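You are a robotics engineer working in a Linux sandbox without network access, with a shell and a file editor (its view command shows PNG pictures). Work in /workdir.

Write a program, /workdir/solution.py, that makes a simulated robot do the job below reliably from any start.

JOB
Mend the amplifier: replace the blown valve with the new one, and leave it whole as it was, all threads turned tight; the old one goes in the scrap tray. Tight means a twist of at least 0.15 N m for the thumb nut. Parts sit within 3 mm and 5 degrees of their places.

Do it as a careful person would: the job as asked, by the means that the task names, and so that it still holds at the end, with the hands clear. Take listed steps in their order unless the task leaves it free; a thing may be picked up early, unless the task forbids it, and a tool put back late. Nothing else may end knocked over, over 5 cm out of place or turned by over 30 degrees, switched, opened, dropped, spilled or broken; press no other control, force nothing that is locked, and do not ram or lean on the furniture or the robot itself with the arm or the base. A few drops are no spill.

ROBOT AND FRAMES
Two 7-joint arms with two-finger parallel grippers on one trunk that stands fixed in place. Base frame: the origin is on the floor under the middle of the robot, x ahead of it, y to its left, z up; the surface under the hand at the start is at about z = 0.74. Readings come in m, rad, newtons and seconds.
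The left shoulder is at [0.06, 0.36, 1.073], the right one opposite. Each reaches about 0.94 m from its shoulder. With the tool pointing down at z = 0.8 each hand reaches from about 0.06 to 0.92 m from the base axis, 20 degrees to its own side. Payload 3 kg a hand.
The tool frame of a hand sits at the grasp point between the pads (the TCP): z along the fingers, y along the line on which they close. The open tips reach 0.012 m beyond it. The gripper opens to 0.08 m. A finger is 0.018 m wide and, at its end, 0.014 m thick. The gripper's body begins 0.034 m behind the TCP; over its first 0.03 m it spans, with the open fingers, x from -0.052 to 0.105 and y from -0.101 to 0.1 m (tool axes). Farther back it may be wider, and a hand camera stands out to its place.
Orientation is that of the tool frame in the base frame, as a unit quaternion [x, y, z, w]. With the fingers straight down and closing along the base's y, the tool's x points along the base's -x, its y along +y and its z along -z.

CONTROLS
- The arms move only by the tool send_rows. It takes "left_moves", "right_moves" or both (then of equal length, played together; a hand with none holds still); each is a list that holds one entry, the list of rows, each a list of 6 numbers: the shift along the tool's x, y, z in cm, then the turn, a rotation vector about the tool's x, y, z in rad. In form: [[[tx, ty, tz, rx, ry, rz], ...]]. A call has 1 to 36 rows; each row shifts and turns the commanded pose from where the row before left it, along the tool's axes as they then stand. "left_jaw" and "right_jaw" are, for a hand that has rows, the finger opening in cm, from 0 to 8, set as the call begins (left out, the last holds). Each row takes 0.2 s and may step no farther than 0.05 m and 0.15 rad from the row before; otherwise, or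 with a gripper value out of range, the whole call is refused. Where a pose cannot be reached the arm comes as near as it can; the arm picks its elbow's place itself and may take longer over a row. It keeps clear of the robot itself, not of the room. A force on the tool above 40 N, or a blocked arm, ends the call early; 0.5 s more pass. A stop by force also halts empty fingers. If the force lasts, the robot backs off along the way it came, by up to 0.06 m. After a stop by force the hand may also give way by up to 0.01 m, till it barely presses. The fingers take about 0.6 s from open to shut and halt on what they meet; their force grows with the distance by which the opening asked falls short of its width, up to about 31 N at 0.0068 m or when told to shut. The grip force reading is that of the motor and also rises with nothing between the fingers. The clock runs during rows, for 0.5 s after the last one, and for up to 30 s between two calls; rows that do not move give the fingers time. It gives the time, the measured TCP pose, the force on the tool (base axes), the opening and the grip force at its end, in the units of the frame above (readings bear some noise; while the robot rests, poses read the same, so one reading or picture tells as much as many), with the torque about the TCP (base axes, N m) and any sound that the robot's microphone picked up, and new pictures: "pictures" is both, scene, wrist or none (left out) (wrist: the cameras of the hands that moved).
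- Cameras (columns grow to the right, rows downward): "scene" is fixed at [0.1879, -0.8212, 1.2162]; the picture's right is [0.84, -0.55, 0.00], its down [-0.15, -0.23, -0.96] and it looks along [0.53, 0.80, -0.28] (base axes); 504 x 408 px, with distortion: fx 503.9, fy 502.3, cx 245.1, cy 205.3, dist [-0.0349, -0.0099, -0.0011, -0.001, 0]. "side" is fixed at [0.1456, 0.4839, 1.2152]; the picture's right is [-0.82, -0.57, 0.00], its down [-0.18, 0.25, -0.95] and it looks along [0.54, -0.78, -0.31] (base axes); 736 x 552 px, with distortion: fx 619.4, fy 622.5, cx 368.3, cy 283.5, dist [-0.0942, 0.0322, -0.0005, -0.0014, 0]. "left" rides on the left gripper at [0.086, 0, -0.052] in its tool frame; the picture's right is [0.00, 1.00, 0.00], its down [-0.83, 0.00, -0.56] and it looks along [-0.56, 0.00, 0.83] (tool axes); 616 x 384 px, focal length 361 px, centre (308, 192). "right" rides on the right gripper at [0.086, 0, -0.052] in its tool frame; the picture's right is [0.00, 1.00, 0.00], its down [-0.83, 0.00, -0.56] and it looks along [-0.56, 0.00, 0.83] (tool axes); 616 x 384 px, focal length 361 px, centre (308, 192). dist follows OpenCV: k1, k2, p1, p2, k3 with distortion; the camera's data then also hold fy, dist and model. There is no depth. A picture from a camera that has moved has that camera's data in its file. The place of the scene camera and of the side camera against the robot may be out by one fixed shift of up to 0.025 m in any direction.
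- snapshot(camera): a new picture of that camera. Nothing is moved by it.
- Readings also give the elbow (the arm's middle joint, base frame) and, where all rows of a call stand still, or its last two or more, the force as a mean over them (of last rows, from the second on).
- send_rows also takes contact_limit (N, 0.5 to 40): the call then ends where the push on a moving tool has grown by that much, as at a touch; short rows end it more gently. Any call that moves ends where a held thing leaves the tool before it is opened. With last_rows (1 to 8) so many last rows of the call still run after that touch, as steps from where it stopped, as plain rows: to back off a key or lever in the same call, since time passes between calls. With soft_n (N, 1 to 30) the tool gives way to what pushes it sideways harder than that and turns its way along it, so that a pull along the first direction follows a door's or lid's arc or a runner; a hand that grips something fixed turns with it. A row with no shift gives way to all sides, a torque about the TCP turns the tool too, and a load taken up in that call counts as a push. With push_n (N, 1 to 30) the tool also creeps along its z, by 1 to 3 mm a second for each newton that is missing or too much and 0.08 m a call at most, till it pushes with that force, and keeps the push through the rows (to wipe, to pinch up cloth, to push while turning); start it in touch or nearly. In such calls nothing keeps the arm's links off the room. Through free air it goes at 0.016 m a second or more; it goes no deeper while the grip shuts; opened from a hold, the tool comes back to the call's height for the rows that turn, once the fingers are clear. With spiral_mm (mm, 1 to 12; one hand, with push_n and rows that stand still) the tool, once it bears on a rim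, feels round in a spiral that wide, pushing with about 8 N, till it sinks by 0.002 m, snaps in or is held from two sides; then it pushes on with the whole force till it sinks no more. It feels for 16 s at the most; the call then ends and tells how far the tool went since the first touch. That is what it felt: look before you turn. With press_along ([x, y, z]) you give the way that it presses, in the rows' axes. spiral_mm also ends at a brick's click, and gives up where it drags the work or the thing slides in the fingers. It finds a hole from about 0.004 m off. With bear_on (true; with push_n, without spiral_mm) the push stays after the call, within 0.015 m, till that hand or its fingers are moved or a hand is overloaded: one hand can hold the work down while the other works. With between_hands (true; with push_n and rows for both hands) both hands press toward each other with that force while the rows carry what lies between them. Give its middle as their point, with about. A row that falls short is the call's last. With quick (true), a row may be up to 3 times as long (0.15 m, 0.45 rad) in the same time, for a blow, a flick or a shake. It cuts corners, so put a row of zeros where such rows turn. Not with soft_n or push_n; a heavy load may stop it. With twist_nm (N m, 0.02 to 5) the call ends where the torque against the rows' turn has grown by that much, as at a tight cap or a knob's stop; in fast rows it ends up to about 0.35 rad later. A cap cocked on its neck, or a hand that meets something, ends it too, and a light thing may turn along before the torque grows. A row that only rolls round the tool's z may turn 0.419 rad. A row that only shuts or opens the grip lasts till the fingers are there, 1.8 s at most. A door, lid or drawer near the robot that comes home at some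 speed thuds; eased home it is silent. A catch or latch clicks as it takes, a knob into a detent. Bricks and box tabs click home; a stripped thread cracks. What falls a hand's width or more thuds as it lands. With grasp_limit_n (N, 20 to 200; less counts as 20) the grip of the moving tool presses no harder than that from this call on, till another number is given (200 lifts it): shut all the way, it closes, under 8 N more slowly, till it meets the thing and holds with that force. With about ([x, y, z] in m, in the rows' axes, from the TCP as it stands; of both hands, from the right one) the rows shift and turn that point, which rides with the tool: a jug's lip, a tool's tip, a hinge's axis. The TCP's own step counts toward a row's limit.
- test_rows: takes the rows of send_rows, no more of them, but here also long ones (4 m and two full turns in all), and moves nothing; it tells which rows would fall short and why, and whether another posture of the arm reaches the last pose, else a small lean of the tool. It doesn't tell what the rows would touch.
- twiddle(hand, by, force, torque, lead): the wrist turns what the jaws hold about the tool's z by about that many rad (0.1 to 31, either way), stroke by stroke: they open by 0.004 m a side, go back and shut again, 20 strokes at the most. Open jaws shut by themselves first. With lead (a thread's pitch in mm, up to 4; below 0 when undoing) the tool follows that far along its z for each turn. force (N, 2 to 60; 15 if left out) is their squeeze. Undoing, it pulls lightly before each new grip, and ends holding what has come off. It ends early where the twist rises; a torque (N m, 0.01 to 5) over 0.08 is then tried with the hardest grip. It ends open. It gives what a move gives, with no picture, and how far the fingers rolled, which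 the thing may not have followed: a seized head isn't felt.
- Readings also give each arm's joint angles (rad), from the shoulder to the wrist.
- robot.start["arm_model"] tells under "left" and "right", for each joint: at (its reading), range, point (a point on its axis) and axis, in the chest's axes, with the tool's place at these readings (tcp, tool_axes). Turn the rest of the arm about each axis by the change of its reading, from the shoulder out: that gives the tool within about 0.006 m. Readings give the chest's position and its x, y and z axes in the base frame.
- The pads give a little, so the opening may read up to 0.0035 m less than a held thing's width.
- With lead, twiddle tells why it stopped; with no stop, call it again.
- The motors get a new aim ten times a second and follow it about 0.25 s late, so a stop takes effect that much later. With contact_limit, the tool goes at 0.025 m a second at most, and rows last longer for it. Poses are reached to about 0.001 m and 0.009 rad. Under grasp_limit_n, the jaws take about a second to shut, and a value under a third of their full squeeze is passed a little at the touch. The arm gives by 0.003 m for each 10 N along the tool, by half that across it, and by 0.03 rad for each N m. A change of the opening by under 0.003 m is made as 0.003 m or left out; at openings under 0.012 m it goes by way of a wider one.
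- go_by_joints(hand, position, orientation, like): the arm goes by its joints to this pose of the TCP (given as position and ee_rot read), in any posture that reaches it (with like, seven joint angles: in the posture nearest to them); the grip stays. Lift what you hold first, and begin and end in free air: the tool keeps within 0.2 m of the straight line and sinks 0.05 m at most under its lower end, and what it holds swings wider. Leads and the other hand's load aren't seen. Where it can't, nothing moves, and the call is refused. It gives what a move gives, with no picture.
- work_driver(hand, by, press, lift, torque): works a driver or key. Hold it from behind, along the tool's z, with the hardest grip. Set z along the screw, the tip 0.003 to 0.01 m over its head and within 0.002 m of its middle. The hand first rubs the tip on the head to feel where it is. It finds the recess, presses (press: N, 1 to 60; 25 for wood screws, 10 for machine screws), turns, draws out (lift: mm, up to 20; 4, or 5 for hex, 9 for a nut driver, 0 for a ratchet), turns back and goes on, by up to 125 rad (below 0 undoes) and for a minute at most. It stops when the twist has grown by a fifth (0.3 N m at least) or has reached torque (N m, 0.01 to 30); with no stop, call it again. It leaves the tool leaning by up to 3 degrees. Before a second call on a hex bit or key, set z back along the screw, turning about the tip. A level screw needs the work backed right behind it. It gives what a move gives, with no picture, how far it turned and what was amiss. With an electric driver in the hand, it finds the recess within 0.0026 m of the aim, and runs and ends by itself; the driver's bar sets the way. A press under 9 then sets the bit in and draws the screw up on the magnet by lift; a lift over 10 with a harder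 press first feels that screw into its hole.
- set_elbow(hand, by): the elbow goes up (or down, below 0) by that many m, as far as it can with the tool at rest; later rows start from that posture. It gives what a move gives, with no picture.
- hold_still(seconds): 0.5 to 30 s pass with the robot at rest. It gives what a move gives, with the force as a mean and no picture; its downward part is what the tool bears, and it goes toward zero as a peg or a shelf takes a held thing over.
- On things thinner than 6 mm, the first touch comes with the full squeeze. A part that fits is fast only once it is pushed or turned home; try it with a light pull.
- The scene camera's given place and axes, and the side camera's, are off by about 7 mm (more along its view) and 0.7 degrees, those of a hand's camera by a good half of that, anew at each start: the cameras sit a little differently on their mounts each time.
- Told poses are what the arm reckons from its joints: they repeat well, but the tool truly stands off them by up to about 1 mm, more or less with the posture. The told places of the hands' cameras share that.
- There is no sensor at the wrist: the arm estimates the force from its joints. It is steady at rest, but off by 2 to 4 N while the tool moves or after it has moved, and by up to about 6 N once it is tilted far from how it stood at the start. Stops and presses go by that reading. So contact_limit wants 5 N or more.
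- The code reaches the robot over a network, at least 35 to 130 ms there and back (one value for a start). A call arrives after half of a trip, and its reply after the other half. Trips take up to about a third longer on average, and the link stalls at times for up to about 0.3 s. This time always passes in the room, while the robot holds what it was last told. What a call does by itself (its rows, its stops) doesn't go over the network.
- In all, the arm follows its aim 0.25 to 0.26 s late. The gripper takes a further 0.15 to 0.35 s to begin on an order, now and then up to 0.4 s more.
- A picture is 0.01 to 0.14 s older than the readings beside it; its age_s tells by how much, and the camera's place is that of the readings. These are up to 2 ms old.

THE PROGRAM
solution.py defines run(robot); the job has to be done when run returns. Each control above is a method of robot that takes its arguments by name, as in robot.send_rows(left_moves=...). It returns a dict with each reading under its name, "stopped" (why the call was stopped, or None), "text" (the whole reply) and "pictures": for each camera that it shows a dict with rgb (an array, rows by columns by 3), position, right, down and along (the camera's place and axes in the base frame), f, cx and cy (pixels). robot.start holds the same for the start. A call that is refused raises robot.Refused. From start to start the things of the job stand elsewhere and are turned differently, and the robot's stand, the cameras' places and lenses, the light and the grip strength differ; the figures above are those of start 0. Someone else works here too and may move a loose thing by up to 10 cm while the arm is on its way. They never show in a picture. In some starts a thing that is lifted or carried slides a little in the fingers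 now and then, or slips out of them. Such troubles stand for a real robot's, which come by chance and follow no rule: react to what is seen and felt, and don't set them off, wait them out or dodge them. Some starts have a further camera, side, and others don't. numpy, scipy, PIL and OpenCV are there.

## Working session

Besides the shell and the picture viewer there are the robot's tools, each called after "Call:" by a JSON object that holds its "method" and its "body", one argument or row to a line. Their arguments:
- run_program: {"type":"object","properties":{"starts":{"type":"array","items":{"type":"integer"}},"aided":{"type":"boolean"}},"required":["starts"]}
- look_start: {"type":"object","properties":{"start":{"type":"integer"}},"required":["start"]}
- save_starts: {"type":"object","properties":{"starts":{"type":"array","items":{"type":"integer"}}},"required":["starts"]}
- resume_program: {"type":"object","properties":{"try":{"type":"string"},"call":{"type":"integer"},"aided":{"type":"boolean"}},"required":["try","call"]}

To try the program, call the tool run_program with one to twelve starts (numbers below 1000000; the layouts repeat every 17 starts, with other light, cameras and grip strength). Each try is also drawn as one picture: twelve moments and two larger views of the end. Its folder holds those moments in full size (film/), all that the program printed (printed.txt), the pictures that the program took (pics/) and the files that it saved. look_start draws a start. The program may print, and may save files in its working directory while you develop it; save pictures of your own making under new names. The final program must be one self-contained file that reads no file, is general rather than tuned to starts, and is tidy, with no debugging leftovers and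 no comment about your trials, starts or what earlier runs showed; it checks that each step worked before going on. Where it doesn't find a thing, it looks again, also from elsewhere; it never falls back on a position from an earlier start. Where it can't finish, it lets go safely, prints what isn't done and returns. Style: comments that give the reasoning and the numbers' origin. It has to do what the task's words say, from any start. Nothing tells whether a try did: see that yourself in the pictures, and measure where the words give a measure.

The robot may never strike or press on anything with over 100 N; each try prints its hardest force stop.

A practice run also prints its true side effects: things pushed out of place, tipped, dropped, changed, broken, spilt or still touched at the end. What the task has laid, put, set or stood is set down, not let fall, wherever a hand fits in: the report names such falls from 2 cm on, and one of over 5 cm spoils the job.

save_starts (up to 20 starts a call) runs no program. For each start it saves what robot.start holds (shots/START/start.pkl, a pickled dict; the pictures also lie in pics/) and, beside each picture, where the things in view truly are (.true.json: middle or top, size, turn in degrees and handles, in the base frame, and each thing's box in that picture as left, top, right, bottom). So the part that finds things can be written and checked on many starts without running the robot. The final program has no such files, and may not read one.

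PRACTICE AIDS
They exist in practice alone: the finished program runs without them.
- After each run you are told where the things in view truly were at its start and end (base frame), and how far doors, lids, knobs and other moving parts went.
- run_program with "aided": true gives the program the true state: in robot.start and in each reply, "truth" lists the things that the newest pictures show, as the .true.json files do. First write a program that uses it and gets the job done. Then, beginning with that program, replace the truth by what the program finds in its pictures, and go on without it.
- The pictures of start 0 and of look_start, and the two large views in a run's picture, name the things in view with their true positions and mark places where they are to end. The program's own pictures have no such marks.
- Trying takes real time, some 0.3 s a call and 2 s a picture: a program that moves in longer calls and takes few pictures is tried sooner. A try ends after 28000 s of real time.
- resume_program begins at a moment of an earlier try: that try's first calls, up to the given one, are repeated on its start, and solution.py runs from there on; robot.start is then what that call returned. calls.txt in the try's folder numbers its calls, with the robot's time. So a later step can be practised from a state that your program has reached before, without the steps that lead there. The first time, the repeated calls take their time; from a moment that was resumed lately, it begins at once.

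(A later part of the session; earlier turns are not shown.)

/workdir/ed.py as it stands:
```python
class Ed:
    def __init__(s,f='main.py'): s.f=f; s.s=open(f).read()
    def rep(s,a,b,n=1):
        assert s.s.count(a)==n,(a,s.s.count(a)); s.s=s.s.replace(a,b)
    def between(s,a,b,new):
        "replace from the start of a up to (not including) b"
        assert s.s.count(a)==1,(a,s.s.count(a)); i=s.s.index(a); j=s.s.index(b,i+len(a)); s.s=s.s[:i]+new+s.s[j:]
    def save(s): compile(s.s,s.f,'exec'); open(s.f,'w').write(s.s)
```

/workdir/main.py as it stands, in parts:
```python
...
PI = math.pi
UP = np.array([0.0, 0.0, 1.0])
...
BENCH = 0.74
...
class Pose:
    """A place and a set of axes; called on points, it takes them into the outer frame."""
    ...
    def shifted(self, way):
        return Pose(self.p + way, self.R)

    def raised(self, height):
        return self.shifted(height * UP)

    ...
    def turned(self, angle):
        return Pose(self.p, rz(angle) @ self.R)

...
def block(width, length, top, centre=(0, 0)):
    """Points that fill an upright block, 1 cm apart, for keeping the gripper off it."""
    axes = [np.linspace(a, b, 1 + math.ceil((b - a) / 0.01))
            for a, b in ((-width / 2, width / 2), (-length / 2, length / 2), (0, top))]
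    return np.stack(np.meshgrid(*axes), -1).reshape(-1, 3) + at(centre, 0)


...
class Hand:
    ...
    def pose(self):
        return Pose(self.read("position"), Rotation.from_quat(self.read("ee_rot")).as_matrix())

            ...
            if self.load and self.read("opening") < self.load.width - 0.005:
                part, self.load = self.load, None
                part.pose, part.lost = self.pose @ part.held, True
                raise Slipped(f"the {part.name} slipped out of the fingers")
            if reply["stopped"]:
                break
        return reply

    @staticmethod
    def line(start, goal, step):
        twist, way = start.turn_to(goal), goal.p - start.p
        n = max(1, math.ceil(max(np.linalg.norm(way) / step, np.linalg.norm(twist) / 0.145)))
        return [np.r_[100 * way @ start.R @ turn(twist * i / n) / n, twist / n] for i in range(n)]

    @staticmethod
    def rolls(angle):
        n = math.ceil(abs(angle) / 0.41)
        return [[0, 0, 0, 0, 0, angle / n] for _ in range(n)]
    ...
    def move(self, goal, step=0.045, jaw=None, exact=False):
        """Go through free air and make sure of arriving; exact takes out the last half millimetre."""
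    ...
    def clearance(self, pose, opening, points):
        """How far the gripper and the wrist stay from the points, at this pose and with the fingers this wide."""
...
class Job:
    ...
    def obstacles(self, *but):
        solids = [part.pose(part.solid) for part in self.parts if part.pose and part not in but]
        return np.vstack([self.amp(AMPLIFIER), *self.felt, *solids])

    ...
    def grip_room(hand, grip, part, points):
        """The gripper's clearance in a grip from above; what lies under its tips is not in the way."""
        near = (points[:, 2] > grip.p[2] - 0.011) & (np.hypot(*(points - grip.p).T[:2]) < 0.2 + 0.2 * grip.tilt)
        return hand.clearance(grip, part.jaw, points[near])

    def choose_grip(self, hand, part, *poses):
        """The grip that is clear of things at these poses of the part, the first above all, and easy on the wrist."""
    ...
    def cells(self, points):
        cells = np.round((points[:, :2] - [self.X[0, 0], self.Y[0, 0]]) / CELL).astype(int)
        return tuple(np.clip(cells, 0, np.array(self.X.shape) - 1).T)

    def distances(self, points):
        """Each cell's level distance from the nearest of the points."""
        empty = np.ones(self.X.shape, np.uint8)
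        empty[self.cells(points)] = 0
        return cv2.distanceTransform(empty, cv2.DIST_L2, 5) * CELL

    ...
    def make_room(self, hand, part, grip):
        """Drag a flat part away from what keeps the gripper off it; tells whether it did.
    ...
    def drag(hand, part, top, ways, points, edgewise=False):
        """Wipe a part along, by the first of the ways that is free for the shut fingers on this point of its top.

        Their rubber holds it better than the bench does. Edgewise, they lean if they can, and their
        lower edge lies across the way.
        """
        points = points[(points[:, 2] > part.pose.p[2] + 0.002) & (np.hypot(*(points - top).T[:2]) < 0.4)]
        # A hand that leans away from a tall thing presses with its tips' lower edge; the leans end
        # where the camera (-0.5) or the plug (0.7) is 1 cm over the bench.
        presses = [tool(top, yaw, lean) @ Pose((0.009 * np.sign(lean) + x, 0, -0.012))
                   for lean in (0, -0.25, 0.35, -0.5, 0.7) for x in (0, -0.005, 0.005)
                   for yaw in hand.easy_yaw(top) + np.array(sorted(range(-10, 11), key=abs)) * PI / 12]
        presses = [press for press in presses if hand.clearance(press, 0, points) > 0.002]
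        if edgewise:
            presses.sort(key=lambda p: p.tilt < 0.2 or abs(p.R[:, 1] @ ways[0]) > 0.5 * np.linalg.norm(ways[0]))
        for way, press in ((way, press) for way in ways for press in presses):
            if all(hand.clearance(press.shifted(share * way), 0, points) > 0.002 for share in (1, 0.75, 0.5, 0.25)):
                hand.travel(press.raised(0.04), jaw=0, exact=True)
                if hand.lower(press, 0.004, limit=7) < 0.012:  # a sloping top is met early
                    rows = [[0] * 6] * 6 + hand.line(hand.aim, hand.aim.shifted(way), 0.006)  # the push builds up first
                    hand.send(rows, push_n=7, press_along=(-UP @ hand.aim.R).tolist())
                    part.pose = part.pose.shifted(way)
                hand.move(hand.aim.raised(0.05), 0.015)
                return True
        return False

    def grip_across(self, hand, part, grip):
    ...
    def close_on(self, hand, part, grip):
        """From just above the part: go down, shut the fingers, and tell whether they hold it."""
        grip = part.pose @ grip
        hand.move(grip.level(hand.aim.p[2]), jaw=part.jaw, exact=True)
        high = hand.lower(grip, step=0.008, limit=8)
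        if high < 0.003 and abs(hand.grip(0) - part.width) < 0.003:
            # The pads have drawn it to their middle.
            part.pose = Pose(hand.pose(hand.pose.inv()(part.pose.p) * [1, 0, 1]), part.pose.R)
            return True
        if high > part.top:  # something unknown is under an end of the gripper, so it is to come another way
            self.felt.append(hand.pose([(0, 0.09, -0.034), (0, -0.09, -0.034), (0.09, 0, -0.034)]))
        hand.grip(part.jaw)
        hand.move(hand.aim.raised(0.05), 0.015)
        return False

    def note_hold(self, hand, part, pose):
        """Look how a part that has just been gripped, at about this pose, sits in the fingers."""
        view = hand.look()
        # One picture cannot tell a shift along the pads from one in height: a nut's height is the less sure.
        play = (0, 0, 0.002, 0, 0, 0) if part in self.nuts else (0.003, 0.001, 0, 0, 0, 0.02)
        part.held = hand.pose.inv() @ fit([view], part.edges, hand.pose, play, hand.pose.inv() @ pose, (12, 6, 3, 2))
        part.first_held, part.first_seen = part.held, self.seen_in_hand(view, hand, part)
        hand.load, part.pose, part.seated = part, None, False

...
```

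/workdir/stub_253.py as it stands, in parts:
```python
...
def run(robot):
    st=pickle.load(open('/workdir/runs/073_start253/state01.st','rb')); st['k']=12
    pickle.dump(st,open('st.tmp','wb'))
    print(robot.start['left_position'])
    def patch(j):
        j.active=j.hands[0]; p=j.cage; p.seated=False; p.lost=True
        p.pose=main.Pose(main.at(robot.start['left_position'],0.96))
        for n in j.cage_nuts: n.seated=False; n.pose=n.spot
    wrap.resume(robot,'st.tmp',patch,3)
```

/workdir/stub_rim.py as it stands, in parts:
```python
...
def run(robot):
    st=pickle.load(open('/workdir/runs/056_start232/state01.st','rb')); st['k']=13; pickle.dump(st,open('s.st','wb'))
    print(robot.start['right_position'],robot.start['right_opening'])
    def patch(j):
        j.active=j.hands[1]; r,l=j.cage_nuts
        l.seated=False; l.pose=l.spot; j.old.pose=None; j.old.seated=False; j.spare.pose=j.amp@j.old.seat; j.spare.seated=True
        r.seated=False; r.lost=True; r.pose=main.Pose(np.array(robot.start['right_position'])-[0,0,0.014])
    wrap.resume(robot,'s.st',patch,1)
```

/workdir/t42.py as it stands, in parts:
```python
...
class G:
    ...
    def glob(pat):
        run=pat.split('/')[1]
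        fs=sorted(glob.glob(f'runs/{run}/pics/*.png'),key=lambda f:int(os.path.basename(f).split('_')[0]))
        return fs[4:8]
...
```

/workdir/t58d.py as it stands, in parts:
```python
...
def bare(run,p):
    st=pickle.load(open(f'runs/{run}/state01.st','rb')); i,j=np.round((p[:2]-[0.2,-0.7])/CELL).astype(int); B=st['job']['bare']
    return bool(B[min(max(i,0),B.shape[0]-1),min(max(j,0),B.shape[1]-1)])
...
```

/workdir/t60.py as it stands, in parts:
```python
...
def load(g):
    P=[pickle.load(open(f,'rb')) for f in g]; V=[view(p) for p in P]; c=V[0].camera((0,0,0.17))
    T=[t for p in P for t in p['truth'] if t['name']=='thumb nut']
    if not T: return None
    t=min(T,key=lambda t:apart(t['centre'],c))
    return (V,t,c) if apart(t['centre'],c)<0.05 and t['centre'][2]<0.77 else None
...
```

```bash
cd /workdir && n=$(grep -n "FALLEN right cage nut" runs/074_start253/log.txt | sed -n 2p | cut -d: -f1); sed -n "$n,$((n+48))p" runs/074_start253/log.txt | sed -e 's/ q=[^ ]* el=[^ ]*//' -e 's/attempt>do_up>take>//' | cut -c1-250
```

```text
    FALLEN right cage nut at [0.5524, -0.1936, 0.747] yaw 120.1 tilt 0.0
#195 t=1368 r fetch>locate>views>watch>travel>rise>move  p=[0.457, -0.2143, 1.0123] yaw=0.210 q7=0.06 F=[2.3, -0.6, -1.2] Tz=-0.03 o=0.0801 g=0.1 
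#196 t=1370 r fetch>locate>views>watch>travel>swing position=[0.5037164065165426, -0.27820638976510104, 1.012] orientation=[-0.5005227493462866, 0.865723383874338, 0.0, 0.0] like=[0.1822911950942833, 0.2, 0, 1.8, 0, 1.5, -0.8661138045131559] p=[0.503
#197 t=1371 r fetch>locate>views>watch>travel>move jaw=8.0 p=[0.5042, -0.2781, 0.9764] yaw=1.047 q7=-0.87 F=[1.0, -0.9, -1.0] Tz=0.16 o=0.0801 g=0.0 
#198 t=1371 PIC p028_right_views-watch.pkl
    SIGHT right cage nut at [0.5513, -0.1952, 0.747] yaw -0.0 tilt 0.0
#199 t=1376 r fetch>make_room>drag_clear>drag>travel>rise>move  p=[0.5038, -0.2779, 1.0121] yaw=1.047 q7=-0.87 F=[-0.4, -0.2, -1.2] Tz=-0.02 o=0.0801 g=0.0 
#200 t=1378 r fetch>make_room>drag_clear>drag>travel>swing position=[0.5535390440644624, -0.19072746229925694, 1.012] orientation=[-0.5263614535621349, 0.850260913016679, 0.0, 0.0] like=[0.33040459523604765, 0.2, 0, 1.8, 0, 1.5, -0.7782264838263576] 
#201 t=1380 r fetch>make_room>drag_clear>drag>travel>move jaw=0 p=[0.5536, -0.1905, 0.9715] yaw=1.113 q7=-0.78 F=[1.9, -0.8, 0.0] Tz=0.15 o=0.0 g=28.3 
#202 t=1387 r fetch>make_room>drag_clear>drag>travel>lower contact_limit=10 p=[0.5537, -0.1905, 0.8046] yaw=1.113 q7=-0.77 F=[2.8, 1.6, 0.7] Tz=0.24 o=0.0 g=28.5 
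#203 t=1388 r fetch>make_room>drag_clear>drag>travel>move jaw=0 p=[0.5536, -0.1905, 0.8047] yaw=1.113 q7=-0.77 F=[2.7, 1.6, 0.7] Tz=0.27 o=0.0 g=28.5 
#204 t=1388 r fetch>make_room>drag_clear>drag>travel>move  p=[0.5537, -0.1905, 0.8057] yaw=1.103 q7=-0.77 F=[2.7, 1.5, 0.6] Tz=0.16 o=0.0 g=28.5 
#205 t=1389 r fetch>make_room>drag_clear>drag>travel>move  p=[0.5539, -0.1904, 0.8068] yaw=1.113 q7=-0.77 F=[0.7, 0.4, 1.4] Tz=0.06 o=0.0 g=29.0 
#206 t=1390 r fetch>make_room>drag_clear>drag>travel>move  p=[0.553, -0.1914, 0.8056] yaw=1.103 q7=-0.76 F=[0.6, 0.4, 0.4] Tz=0.02 o=0.0 g=28.8 
#207 t=1393 r fetch>make_room>drag_clear>drag>lower contact_limit=7 p=[0.554, -0.1911, 0.7875] yaw=1.103 q7=-0.76 F=[-0.4, 0.6, -1.7] Tz=0.0 o=0.0 g=28.6 stopped in row 13 (right hand): touch
#208 t=1394 r fetch>make_room>drag_clear>drag>lower  p=[0.553, -0.1916, 0.7887] yaw=1.103 q7=-0.76 F=[0.7, 0.2, -2.6] Tz=0.05 o=0.0 g=28.8 
#209 t=1396 r fetch>make_room>drag_clear>drag>lower contact_limit=7 p=[0.5541, -0.1906, 0.7876] yaw=1.103 q7=-0.76 F=[1.2, -0.7, -1.3] Tz=0.08 o=0.0 g=28.3 stopped in row 4 (right hand): touch
#210 t=1397 r fetch>make_room>drag_clear>drag>lower  p=[0.554, -0.1908, 0.7889] yaw=1.103 q7=-0.76 F=[1.9, -0.5, -2.9] Tz=0.03 o=0.0 g=28.0 
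#212 t=1398 r fetch>make_room>drag_clear>drag>move  p=[0.5527, -0.1912, 0.8389] yaw=1.103 q7=-0.76 F=[0.9, 1.5, -2.0] Tz=0.1 o=0.0 g=28.8 
#214 t=1400 r fetch>locate>views>watch>travel>rise>move  p=[0.552, -0.1912, 1.0128] yaw=1.103 q7=-0.77 F=[0.7, 0.8, -2.1] Tz=0.01 o=0.0 g=28.7 
#215 t=1402 r fetch>locate>views>watch>travel>swing position=[0.5025100390818136, -0.27972624051554956, 1.012] orientation=[-0.4999999999999999, 0.8660254037844386, 0.0, 0.0] like=[0.17945400483861296, 0.2, 0, 1.8, 0, 1.5, -0.8677435463579845] p=[0.5
#216 t=1403 r fetch>locate>views>watch>travel>move jaw=8.0 p=[0.5026, -0.2799, 0.9763] yaw=1.049 q7=-0.86 F=[1.3, -0.2, 0.3] Tz=0.09 o=0.0796 g=0.1 
#217 t=1403 PIC p029_right_views-watch.pkl
    SIGHT right cage nut at [0.5514, -0.195, 0.747] yaw -0.0 tilt 0.0
#218 t=1409 r fetch>make_room>drag_clear>drag>travel>rise>move  p=[0.5022, -0.2805, 1.012] yaw=1.049 q7=-0.86 F=[0.5, 0.1, -0.2] Tz=-0.05 o=0.0796 g=0.0 
#219 t=1410 r fetch>make_room>drag_clear>drag>travel>swing position=[0.5536614278261442, -0.19047389896325356, 1.012] orientation=[-0.5265255519111723, 0.8501593045921659, 0.0, 0.0] like=[0.3307880432267093, 0.2, 0, 1.8, 0, 1.5, -0.7782290541782885] 
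#220 t=1412 r fetch>make_room>drag_clear>drag>travel>move jaw=0 p=[0.554, -0.191, 0.9729] yaw=1.108 q7=-0.77 F=[1.5, 1.1, -0.2] Tz=-0.06 o=0.0 g=27.8 
#221 t=1419 r fetch>make_room>drag_clear>drag>travel>lower contact_limit=10 p=[0.5533, -0.1914, 0.8056] yaw=1.108 q7=-0.76 F=[0.8, -0.8, -0.5] Tz=0.24 o=0.0 g=27.3 
#222 t=1420 r fetch>make_room>drag_clear>drag>travel>move jaw=0 p=[0.5533, -0.1914, 0.8057] yaw=1.108 q7=-0.76 F=[1.0, -0.8, -0.5] Tz=0.25 o=0.0 g=27.7 
#223 t=1420 r fetch>make_room>drag_clear>drag>travel>move  p=[0.5538, -0.1902, 0.8058] yaw=1.108 q7=-0.76 F=[1.3, -1.3, -0.6] Tz=0.17 o=0.0 g=27.3 
#224 t=1424 r fetch>make_room>drag_clear>drag>lower contact_limit=7 p=[0.5543, -0.1902, 0.7876] yaw=1.108 q7=-0.76 F=[0.1, 0.9, -1.7] Tz=0.09 o=0.0 g=27.5 stopped in row 12 (right hand): touch
#225 t=1425 r fetch>make_room>drag_clear>drag>lower  p=[0.5542, -0.1903, 0.7889] yaw=1.108 q7=-0.76 F=[0.6, 0.9, -2.7] Tz=0.02 o=0.0 g=27.3 
#226 t=1426 r fetch>make_room>drag_clear>drag>lower contact_limit=7 p=[0.5548, -0.1901, 0.7877] yaw=1.107 q7=-0.76 F=[1.1, 1.4, -1.6] Tz=0.06 o=0.0 g=27.1 stopped in row 4 (right hand): touch
#227 t=1427 r fetch>make_room>drag_clear>drag>lower  p=[0.554, -0.1906, 0.7887] yaw=1.107 q7=-0.76 F=[2.0, 0.8, -1.9] Tz=0.09 o=0.0 g=27.6 
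#229 t=1428 r fetch>make_room>drag_clear>drag>move  p=[0.5535, -0.1906, 0.8395] yaw=1.107 q7=-0.76 F=[1.4, 1.6, -2.0] Tz=-0.09 o=0.0 g=27.3 
#231 t=1430 r fetch>locate>views>watch>travel>rise>move  p=[0.5538, -0.1904, 1.0114] yaw=1.107 q7=-0.78 F=[-0.5, 0.2, -1.2] Tz=0.09 o=0.0 g=27.3 
#232 t=1432 r fetch>locate>views>watch>travel>swing position=[0.5026341506136885, -0.279473537449349, 1.012] orientation=[-0.4999999999999999, 0.8660254037844386, 0.0, 0.0] like=[0.1799574329649035, 0.2, 0, 1.8, 0, 1.5, -0.8672401182316943] p=[0.5026
#233 t=1433 r fetch>locate>views>watch>travel>move jaw=8.0 p=[0.503, -0.2789, 0.9759] yaw=1.045 q7=-0.86 F=[2.0, -1.3, -0.4] Tz=0.0 o=0.0801 g=0.0 
#234 t=1433 PIC p030_right_views-watch.pkl
    SIGHT right cage nut at [0.5513, -0.1954, 0.747] yaw -0.0 tilt 0.0
#235 t=1438 r fetch>make_room>drag_clear>drag>travel>rise>move  p=[0.5027, -0.2791, 1.012] yaw=1.044 q7=-0.86 F=[0.6, 0.0, -1.3] Tz=0.03 o=0.0801 g=0.0 
#236 t=1439 r fetch>make_room>drag_clear>drag>travel>swing position=[0.5535163589762531, -0.19088386781724376, 1.012] orientation=[-0.52624648490626, 0.8503320746177964, 0.0, 0.0] like=[0.33013511228124476, 0.2, 0, 1.8, 0, 1.5, -0.7782255466241076] p
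#237 t=1441 r fetch>make_room>drag_clear>drag>travel>move jaw=0 p=[0.554, -0.1915, 0.9717] yaw=1.113 q7=-0.78 F=[1.3, 1.7, -0.7] Tz=0.1 o=0.0 g=29.1 
#238 t=1448 r fetch>make_room>drag_clear>drag>travel>lower contact_limit=10 p=[0.554, -0.1909, 0.8048] yaw=1.113 q7=-0.77 F=[0.9, 0.6, -1.0] Tz=0.25 o=0.0 g=28.5 
#239 t=1449 r fetch>make_room>drag_clear>drag>travel>move jaw=0 p=[0.554, -0.1909, 0.8051] yaw=1.113 q7=-0.77 F=[0.9, 0.5, -1.1] Tz=0.25 o=0.0 g=28.5 
#240 t=1450 r fetch>make_room>drag_clear>drag>travel>move  p=[0.5539, -0.1909, 0.8062] yaw=1.103 q7=-0.78 F=[1.7, -0.4, -0.8] Tz=0.14 o=0.0 g=28.9 
#241 t=1450 r fetch>make_room>drag_clear>drag>travel>move  p=[0.5531, -0.1906, 0.8059] yaw=1.108 q7=-0.77 F=[-0.1, 0.2, -1.0] Tz=0.09 o=0.0 g=29.1 
#242 t=1451 r fetch>make_room>drag_clear>drag>travel>move  p=[0.554, -0.1912, 0.8061] yaw=1.108 q7=-0.77 F=[0.4, 0.0, -1.6] Tz=0.05 o=0.0 g=28.8 
#243 t=1454 r fetch>make_room>drag_clear>drag>lower contact_limit=7 p=[0.5547, -0.1909, 0.7877] yaw=1.108 q7=-0.76 F=[1.3, 0.4, 0.7] Tz=0.18 o=0.0 g=28.8 stopped in row 13 (right hand): touch
```

```bash
cd /workdir && python - <<'E'
import pickle,cv2,numpy as np,glob
fs=sorted(glob.glob('runs/074_start253/p02[4-9]*.pkl'))[:6]
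ims=[cv2.imdecode(pickle.load(open(f,'rb'))['png'],1)[:,:,::-1] for f in fs]
cv2.imwrite('v/o.png',np.vstack([np.hstack(ims[:3]),np.hstack(ims[3:6])])); print(fs)
E
sed -n 150,176p runs/074_start253/log.txt | sed -e 's/ q=[^ ]* el=[^ ]*//' -e 's/attempt>do_up>take>//' | cut -c1-170
```

```text
['runs/074_start253/p024_right_views-watch.pkl', 'runs/074_start253/p025_right_views-watch.pkl', 'runs/074_start253/p026_right_views-watch.pkl', 'runs/074_start253/p027_right_views-watch.pkl', 'runs/074_start253/p028_right_views-watch.pkl', 'runs/074_start253/p029_right_views-watch.pkl']
#148 t=1304 r fetch>make_room>drag_clear>drag>move  p=[0.5419, 0.0287, 0.8161] yaw=-0.664 q7=1.23 F=[-0.7, 2.2, -0.4] Tz=-0.08 o=0.0 g=22.6 
#150 t=1306 r fetch>locate>views>watch>travel>rise>move  p=[0.542, 0.0272, 1.0119] yaw=-0.664 q7=1.29 F=[1.9, -0.3, -0.7] Tz=0.03 o=0.0 g=23.0 
#151 t=1308 r fetch>locate>views>watch>travel>swing position=[0.4591838822597663, 0.07492278451219012, 1.012] orientation=[0.258819045102521, 0.9659258262890682, 0.0, 0.0
#152 t=1309 r fetch>locate>views>watch>travel>move jaw=8.0 p=[0.4602, 0.0747, 0.9764] yaw=-0.524 q7=1.26 F=[1.2, -0.2, -0.1] Tz=0.19 o=0.0796 g=0.0 
#153 t=1309 PIC p019_right_views-watch.pkl
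    SIGHT right cage nut at [0.5464, 0.0205, 0.747] yaw -0.0 tilt 0.0 UPTURNED
#154 t=1310 r fetch>hover>travel>rise>move  p=[0.4602, 0.075, 1.0128] yaw=-0.524 q7=1.28 F=[0.8, 1.4, -1.8] Tz=-0.07 o=0.0796 g=0.1 
#155 t=1311 r fetch>hover>travel>swing position=[0.5463884357811594, 0.0204511860271461, 1.012] orientation=[0.258819045102521, 0.9659258262890682, 0.0, 0.0] like=[0.6637
#156 t=1313 r fetch>hover>travel>move jaw=3.7 p=[0.5462, 0.0204, 0.9718] yaw=-0.522 q7=1.06 F=[0.8, 0.8, -0.9] Tz=0.16 o=0.0371 g=0.0 
#157 t=1321 r fetch>hover>travel>lower contact_limit=10 p=[0.5463, 0.0213, 0.7937] yaw=-0.524 q7=0.95 F=[0.4, 0.5, -1.2] Tz=0.36 o=0.0371 g=0.0 
#158 t=1322 r fetch>hover>travel>move jaw=3.7 p=[0.5462, 0.0212, 0.7937] yaw=-0.524 q7=0.95 F=[0.4, 0.4, -1.2] Tz=0.36 o=0.0371 g=0.0 
#159 t=1322 PIC p020_right_take-fetch.pkl
    SIGHT right cage nut at [0.5462, 0.0209, 0.747] yaw -0.0 tilt 0.0 UPTURNED
#160 t=1322 r fetch>close_on>move jaw=3.7 p=[0.5462, 0.0212, 0.7937] yaw=-0.524 q7=0.95 F=[0.4, 0.4, -1.2] Tz=0.35 o=0.0371 g=0.1 
#161 t=1325 r fetch>close_on>lower contact_limit=8 p=[0.5458, 0.0204, 0.7532] yaw=-0.522 q7=0.93 F=[1.8, 1.5, -0.4] Tz=0.25 o=0.0371 g=0.2 
#162 t=1326 r fetch>close_on>grip jaw=0 p=[0.5462, 0.0213, 0.7538] yaw=-0.522 q7=0.93 F=[1.8, 1.3, -0.4] Tz=0.25 o=0.0235 g=36.6 
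#163 t=1326 PIC p021_right_lift-note_hold.pkl
    HOLD right cage nut at [0.5464, 0.0212, 0.7478] yaw -0.0 tilt 0.0 ERR [-0.6, 1.2, 0.8] yaw -46.0 truetilt 179 sup0 0.63
#164 t=1328 r fetch>lift  p=[0.5465, 0.0209, 0.7678] yaw=-0.522 q7=0.94 F=[1.8, 0.8, -1.8] Tz=0.14 o=0.0235 g=36.7 
#165 t=1329 r fetch>lift>move  p=[0.5459, 0.0207, 0.7792] yaw=-0.522 q7=0.94 F=[2.4, 1.7, -1.1] Tz=0.03 o=0.0235 g=37.3 
    SPOT right cage nut [0.56, 0.05, 0.74] 0.0
#167 t=1331 r turn_over>carry>travel>rise>move  p=[0.5455, 0.0203, 0.9741] yaw=-0.524 q7=1.07 F=[1.0, 1.0, -2.3] Tz=0.12 o=0.0235 g=37.1 
#170 t=1334 r turn_over>carry>travel>move  p=[0.5552, -0.2195, 1.0893] yaw=1.574 q7=-1.26 F=[1.8, 0.2, -2.0] Tz=0.2 o=0.0 g=27.5 heard: thud | stopped in row 10 (right ha
    SLID right cage nut #170 t>do_up>take>turn_over>carry>travel>move z=1.089 d=[-22.1, 2.2, 331.5] tilt 179->170 o=0.0
    TROUBLE the right cage nut slipped out of the fingers
#171 t=1336 r attempt>back_off>grip jaw=4.0 p=[0.5552, -0.2197, 1.0893] yaw=1.571 q7=-1.25 F=[2.6, 0.0, -3.7] Tz=0.22 o=0.0399 g=0.0 
#172 t=1338 r attempt>back_off  p=[0.5549, -0.2201, 1.1392] yaw=1.571 q7=-1.25 F=[0.8, 0.6, 0.1] Tz=-0.15 o=0.0399 g=0.0 
```

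View /workdir/v/o.png

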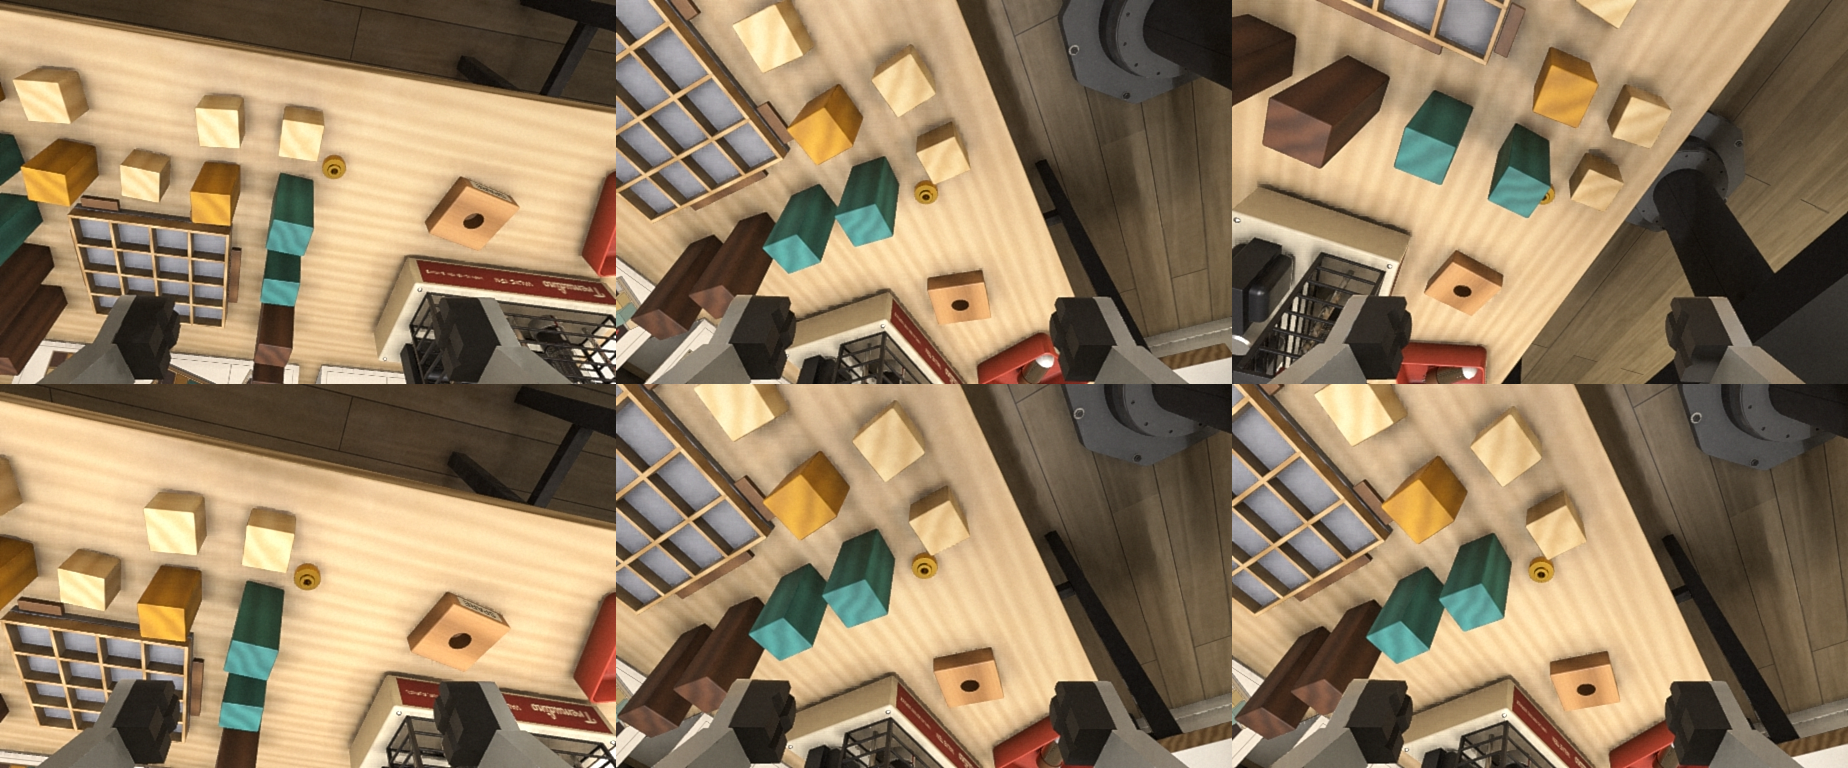

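```bash
cd /workdir && cp main.py main_074.py && python - <<'E'
from ed import Ed
e=Ed()
e.rep('''    @staticmethod
    def drag(hand, part, top, ways, points, edgewise=False):''','''    def drag(self, hand, part, top, ways, points, edgewise=False):''')
e.rep('''                    part.pose = part.pose.shifted(way)
                hand.move(hand.aim.raised(0.05), 0.015)
''','''                    part.pose = part.pose.shifted(way)
                else:
                    self.note_touch(hand)
                hand.move(hand.aim.raised(0.05), 0.015)
''')
e.rep('''        if high > part.top:  # something unknown is under an end of the gripper, so it is to come another way
            self.felt.append(hand.pose([(0, 0.09, -0.034), (0, -0.09, -0.034), (0.09, 0, -0.034)]))
''','''        if high > part.top:
            self.note_touch(hand)
''')
e.rep('''    def note_hold(self, hand, part, pose):''','''    def note_touch(self, hand):
        """Something unknown is under an end of the gripper, so the next time it is to come another way."""
        self.felt.append(hand.pose([(0, 0.09, -0.034), (0, -0.09, -0.034), (0.09, 0, -0.034)]))

    def note_hold(self, hand, part, pose):''')
e.save()
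E
cat > t75.py <<'E'
import pickle,time,numpy as np,main
from main import *
class R:
    class Refused(Exception): pass
    start={f'{h}_{k}':v for h in('left','right') for k,v in (('position',[0.3,0,1.1]),('ee_rot',[0,1,0,0]),('opening',0.08))}
st=pickle.load(open('runs/073_start253/state01.st','rb')); j=Job(R); j.__dict__.update(st['job'])
for o,d in zip(j.hands+j.parts,st['hands']+st['parts']): o.__dict__.update(d)
j.spare.pose=j.amp@j.old.seat
part=j.cage_nuts[0]; part.pose=Pose((0.5514,-0.195,BENCH)); part.seated=False; h=j.hands[1]
world=np.vstack([block(.04,.04,t-BENCH,(x,y))+BENCH*UP for x,y,t in((.591,-.233,.822),(.667,-.233,.822),(.743,-.23,.846),(.588,-.31,.798),(.515,-.235,.774),(.515,-.31,.774))])
def put(p): h.aim=p; h.readings['right_position']=p.p; h.readings['right_ee_rot']=Rotation.from_matrix(p.R).as_quat()
h.travel=h.move=lambda p,*a,**k:put(p)
def lower(goal,*a,**k):
    z=next((z for z in np.arange(0.06,0,-0.002) if h.clearance(goal.raised(z),0,world)<0.001),0); put(goal.raised(z))
    print(' press yaw %.2f tilt %.2f high %.3f'%(goal.yaw,goal.tilt,z)); return z
h.lower=lower; h.send=lambda *a,**k:None
t=time.time()
for i in range(30):
    g=j.choose_grip(h,part,part.pose,part.pose.turned(PI/2))
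    try:
        if not j.make_room(h,part,part.pose@g): print('grip; true room',h.clearance(part.pose@g,part.jaw,world)); break
    except Trouble as x: print(x)
    print(i,part.pose.p.round(3),round(time.time()-t))
    if time.time()-t>45: break
E
timeout 80 python t75.py
```

```text
 press yaw 1.11 tilt 0.00 high 0.022
0 [ 0.551 -0.195  0.74 ] 4
 press yaw 1.63 tilt 0.00 high 0.022
1 [ 0.551 -0.195  0.74 ] 8
 press yaw -2.56 tilt 0.00 high 0.022
2 [ 0.551 -0.195  0.74 ] 12
there is no room for the gripper at the right cage nut
3 [ 0.551 -0.195  0.74 ] 19
 press yaw 1.11 tilt 0.00 high 0.022
4 [ 0.551 -0.195  0.74 ] 23
 press yaw 1.63 tilt 0.00 high 0.022
5 [ 0.551 -0.195  0.74 ] 27
 press yaw -2.56 tilt 0.00 high 0.022
6 [ 0.551 -0.195  0.74 ] 31
there is no room for the gripper at the right cage nut
7 [ 0.551 -0.195  0.74 ] 37
 press yaw 1.11 tilt 0.00 high 0.022
8 [ 0.551 -0.195  0.74 ] 41
 press yaw 1.63 tilt 0.00 high 0.022
9 [ 0.551 -0.195  0.74 ] 45
```

```bash
cd /workdir && python - <<'E'
from ed import Ed
e=Ed()
e.between('    def note_touch(self, hand):','    def note_hold(self','''    def note_touch(self, hand):
        """The gripper's body has come down on the clutter under it, or else with an end on something unseen."""
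        underside = hand.pose(np.vstack([block(0.056, 0.2, 0), block(0.157, 0.05, 0, (0.0265, 0))]) - 0.034 * UP)
        over = (self.distances(self.clutter)[self.cells(underside)] < 0.012) & ~self.bare[self.cells(underside)]
        over &= np.hypot(*(underside - hand.pose.p).T[:2]) > 0.025  # the part itself was seen to lie open
        ends = hand.pose([(0, 0.09, -0.034), (0, -0.09, -0.034), (0.09, 0, -0.034)])
        self.felt.append(underside[over] if over.any() else ends)

''')
e.save()
E
timeout 70 python t75.py
```

```text
 press yaw 1.11 tilt 0.00 high 0.022
0 [ 0.551 -0.195  0.74 ] 4
there is no room for the gripper at the right cage nut
1 [ 0.551 -0.195  0.74 ] 10
 press yaw 1.11 tilt 0.00 high 0.022
2 [ 0.551 -0.195  0.74 ] 14
there is no room for the gripper at the right cage nut
3 [ 0.551 -0.195  0.74 ] 20
 press yaw 1.11 tilt 0.00 high 0.022
4 [ 0.551 -0.195  0.74 ] 25
there is no room for the gripper at the right cage nut
5 [ 0.551 -0.195  0.74 ] 31
 press yaw 1.11 tilt 0.00 high 0.022
6 [ 0.551 -0.195  0.74 ] 35
there is no room for the gripper at the right cage nut
7 [ 0.551 -0.195  0.74 ] 41
 press yaw 1.11 tilt 0.00 high 0.022
8 [ 0.551 -0.195  0.74 ] 45
```

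```bash
cd /workdir && python - <<'E'
from ed import Ed
e=Ed()
e.between('    def note_touch(self, hand):','    def note_hold(self','''    def note_touch(self, hand):
        """The gripper's body has come down on the clutter under it, or else with an end on something unseen."""
        underside = hand.pose(np.vstack([block(0.056, 0.2, 0), block(0.157, 0.05, 0, (0.0265, 0))]) - 0.034 * UP)
        over = underside[(self.distances(self.clutter) < 0.012)[self.cells(underside)]]
        ends = hand.pose([(0, 0.09, -0.034), (0, -0.09, -0.034), (0.09, 0, -0.034)])
        # All of that clutter would bar too much, so only its middle is noted.
        self.felt.append(over.mean(0)[None] if len(over) else ends)

''')
e.save()
E
timeout 70 python t75.py
```

```text
 press yaw 1.11 tilt 0.00 high 0.022
0 [ 0.551 -0.195  0.74 ] 4
 press yaw 1.63 tilt 0.70 high 0.000
1 [ 0.59  -0.173  0.74 ] 8
 press yaw 1.65 tilt 0.35 high 0.002
2 [ 0.622 -0.141  0.74 ] 11
 press yaw -1.20 tilt 0.00 high 0.000
3 [ 0.579 -0.129  0.74 ] 12
 press yaw -1.41 tilt 0.00 high 0.000
4 [ 0.624 -0.129  0.74 ] 13
 press yaw -1.44 tilt 0.00 high 0.000
5 [ 0.579 -0.129  0.74 ] 15
 press yaw -1.41 tilt 0.00 high 0.000
6 [ 0.624 -0.129  0.74 ] 15
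 press yaw -1.44 tilt 0.00 high 0.000
7 [ 0.579 -0.129  0.74 ] 17
 press yaw -1.41 tilt 0.00 high 0.000
8 [ 0.624 -0.129  0.74 ] 17
 press yaw -1.44 tilt 0.00 high 0.000
9 [ 0.579 -0.129  0.74 ] 19
 press yaw -1.41 tilt 0.00 high 0.000
10 [ 0.624 -0.129  0.74 ] 20
 press yaw -1.44 tilt 0.00 high 0.000
11 [ 0.579 -0.129  0.74 ] 21
 press yaw -1.41 tilt 0.00 high 0.000
12 [ 0.624 -0.129  0.74 ] 22
 press yaw -1.44 tilt 0.00 high 0.000
13 [ 0.579 -0.129  0.74 ] 23
 press yaw -1.41 tilt 0.00 high 0.000
14 [ 0.624 -0.129  0.74 ] 24
 press yaw -1.44 tilt 0.00 high 0.000
15 [ 0.579 -0.129  0.74 ] 25
 press yaw -1.41 tilt 0.00 high 0.000
16 [ 0.624 -0.129  0.74 ] 26
 press yaw -1.44 tilt 0.00 high 0.000
17 [ 0.579 -0.129  0.74 ] 27
 press yaw -1.41 tilt 0.00 high 0.000
18 [ 0.624 -0.129  0.74 ] 28
 press yaw -1.44 tilt 0.00 high 0.000
19 [ 0.579 -0.129  0.74 ] 29
 press yaw -1.41 tilt 0.00 high 0.000
20 [ 0.624 -0.129  0.74 ] 30
 press yaw -1.44 tilt 0.00 high 0.000
21 [ 0.579 -0.129  0.74 ] 31
 press yaw -1.41 tilt 0.00 high 0.000
22 [ 0.624 -0.129  0.74 ] 32
 press yaw -1.44 tilt 0.00 high 0.000
23 [ 0.579 -0.129  0.74 ] 33
 press yaw -1.41 tilt 0.00 high 0.000
24 [ 0.624 -0.129  0.74 ] 34
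 press yaw -1.44 tilt 0.00 high 0.000
25 [ 0.579 -0.129  0.74 ] 35
 press yaw -1.41 tilt 0.00 high 0.000
26 [ 0.624 -0.129  0.74 ] 36
 press yaw -1.44 tilt 0.00 high 0.000
27 [ 0.579 -0.129  0.74 ] 38
 press yaw -1.41 tilt 0.00 high 0.000
28 [ 0.624 -0.129  0.74 ] 38
 press yaw -1.44 tilt 0.00 high 0.000
29 [ 0.579 -0.129  0.74 ] 40
```

```bash
cd /workdir && python - <<'E'
from ed import Ed
e=Ed()
e.rep('''            grip = self.choose_grip(hand, part, part.pose, part.pose.turned(PI / 2) if part in self.nuts else goal)
''','''            grip = self.choose_nut_grip(hand, part) if part in self.nuts else self.choose_grip(hand, part, part.pose, goal)
'''.replace('''            grip = self.choose_nut_grip(hand, part) if part in self.nuts else self.choose_grip(hand, part, part.pose, goal)
''','''            grip = self.nut_grip(hand, part) if part in self.nuts else self.choose_grip(hand, part, part.pose, goal)
'''))
e.rep('''        return max(part.grips, key=merit)
''','''        return max(part.grips, key=merit)

    def nut_grip(self, hand, part):
        """One that can be repeated crosswise; where that is cramped, the one with the most room."""
        grip = self.choose_grip(hand, part, part.pose, part.pose.turned(PI / 2))
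        room = self.grip_room(hand, part.pose @ grip, part, np.vstack([self.obstacles(part), self.clutter]))
        return grip if room > 0.006 else self.choose_grip(hand, part, part.pose)
''')
e.save()
E
sed -i 's/g=j.choose_grip(h,part,part.pose,part.pose.turned(PI\/2))/g=j.nut_grip(h,part)/' t75.py
timeout 40 python t75.py | head -20; awk 'length>120' main.py; python -m pyflakes main.py 2>/dev/null; grep -n "Job.drag\|self.drag(" main.py; cp main.py solution.py; cp main.py main_075.py
```

```text
 press yaw 1.11 tilt 0.00 high 0.022
0 [ 0.551 -0.195  0.74 ] 4
 press yaw 1.63 tilt 0.70 high 0.000
1 [ 0.59  -0.173  0.74 ] 8
 press yaw 1.65 tilt 0.35 high 0.002
2 [ 0.622 -0.141  0.74 ] 11
 press yaw -1.20 tilt 0.00 high 0.000
3 [ 0.579 -0.129  0.74 ] 13
grip; true room 0.03196666218300808
1282:        if not self.drag(hand, part, crest, ways, points, edgewise=part in self.nuts):
1436:        return self.drag(hand, part, start(part.top * UP), filter(suits, ways), points)
```

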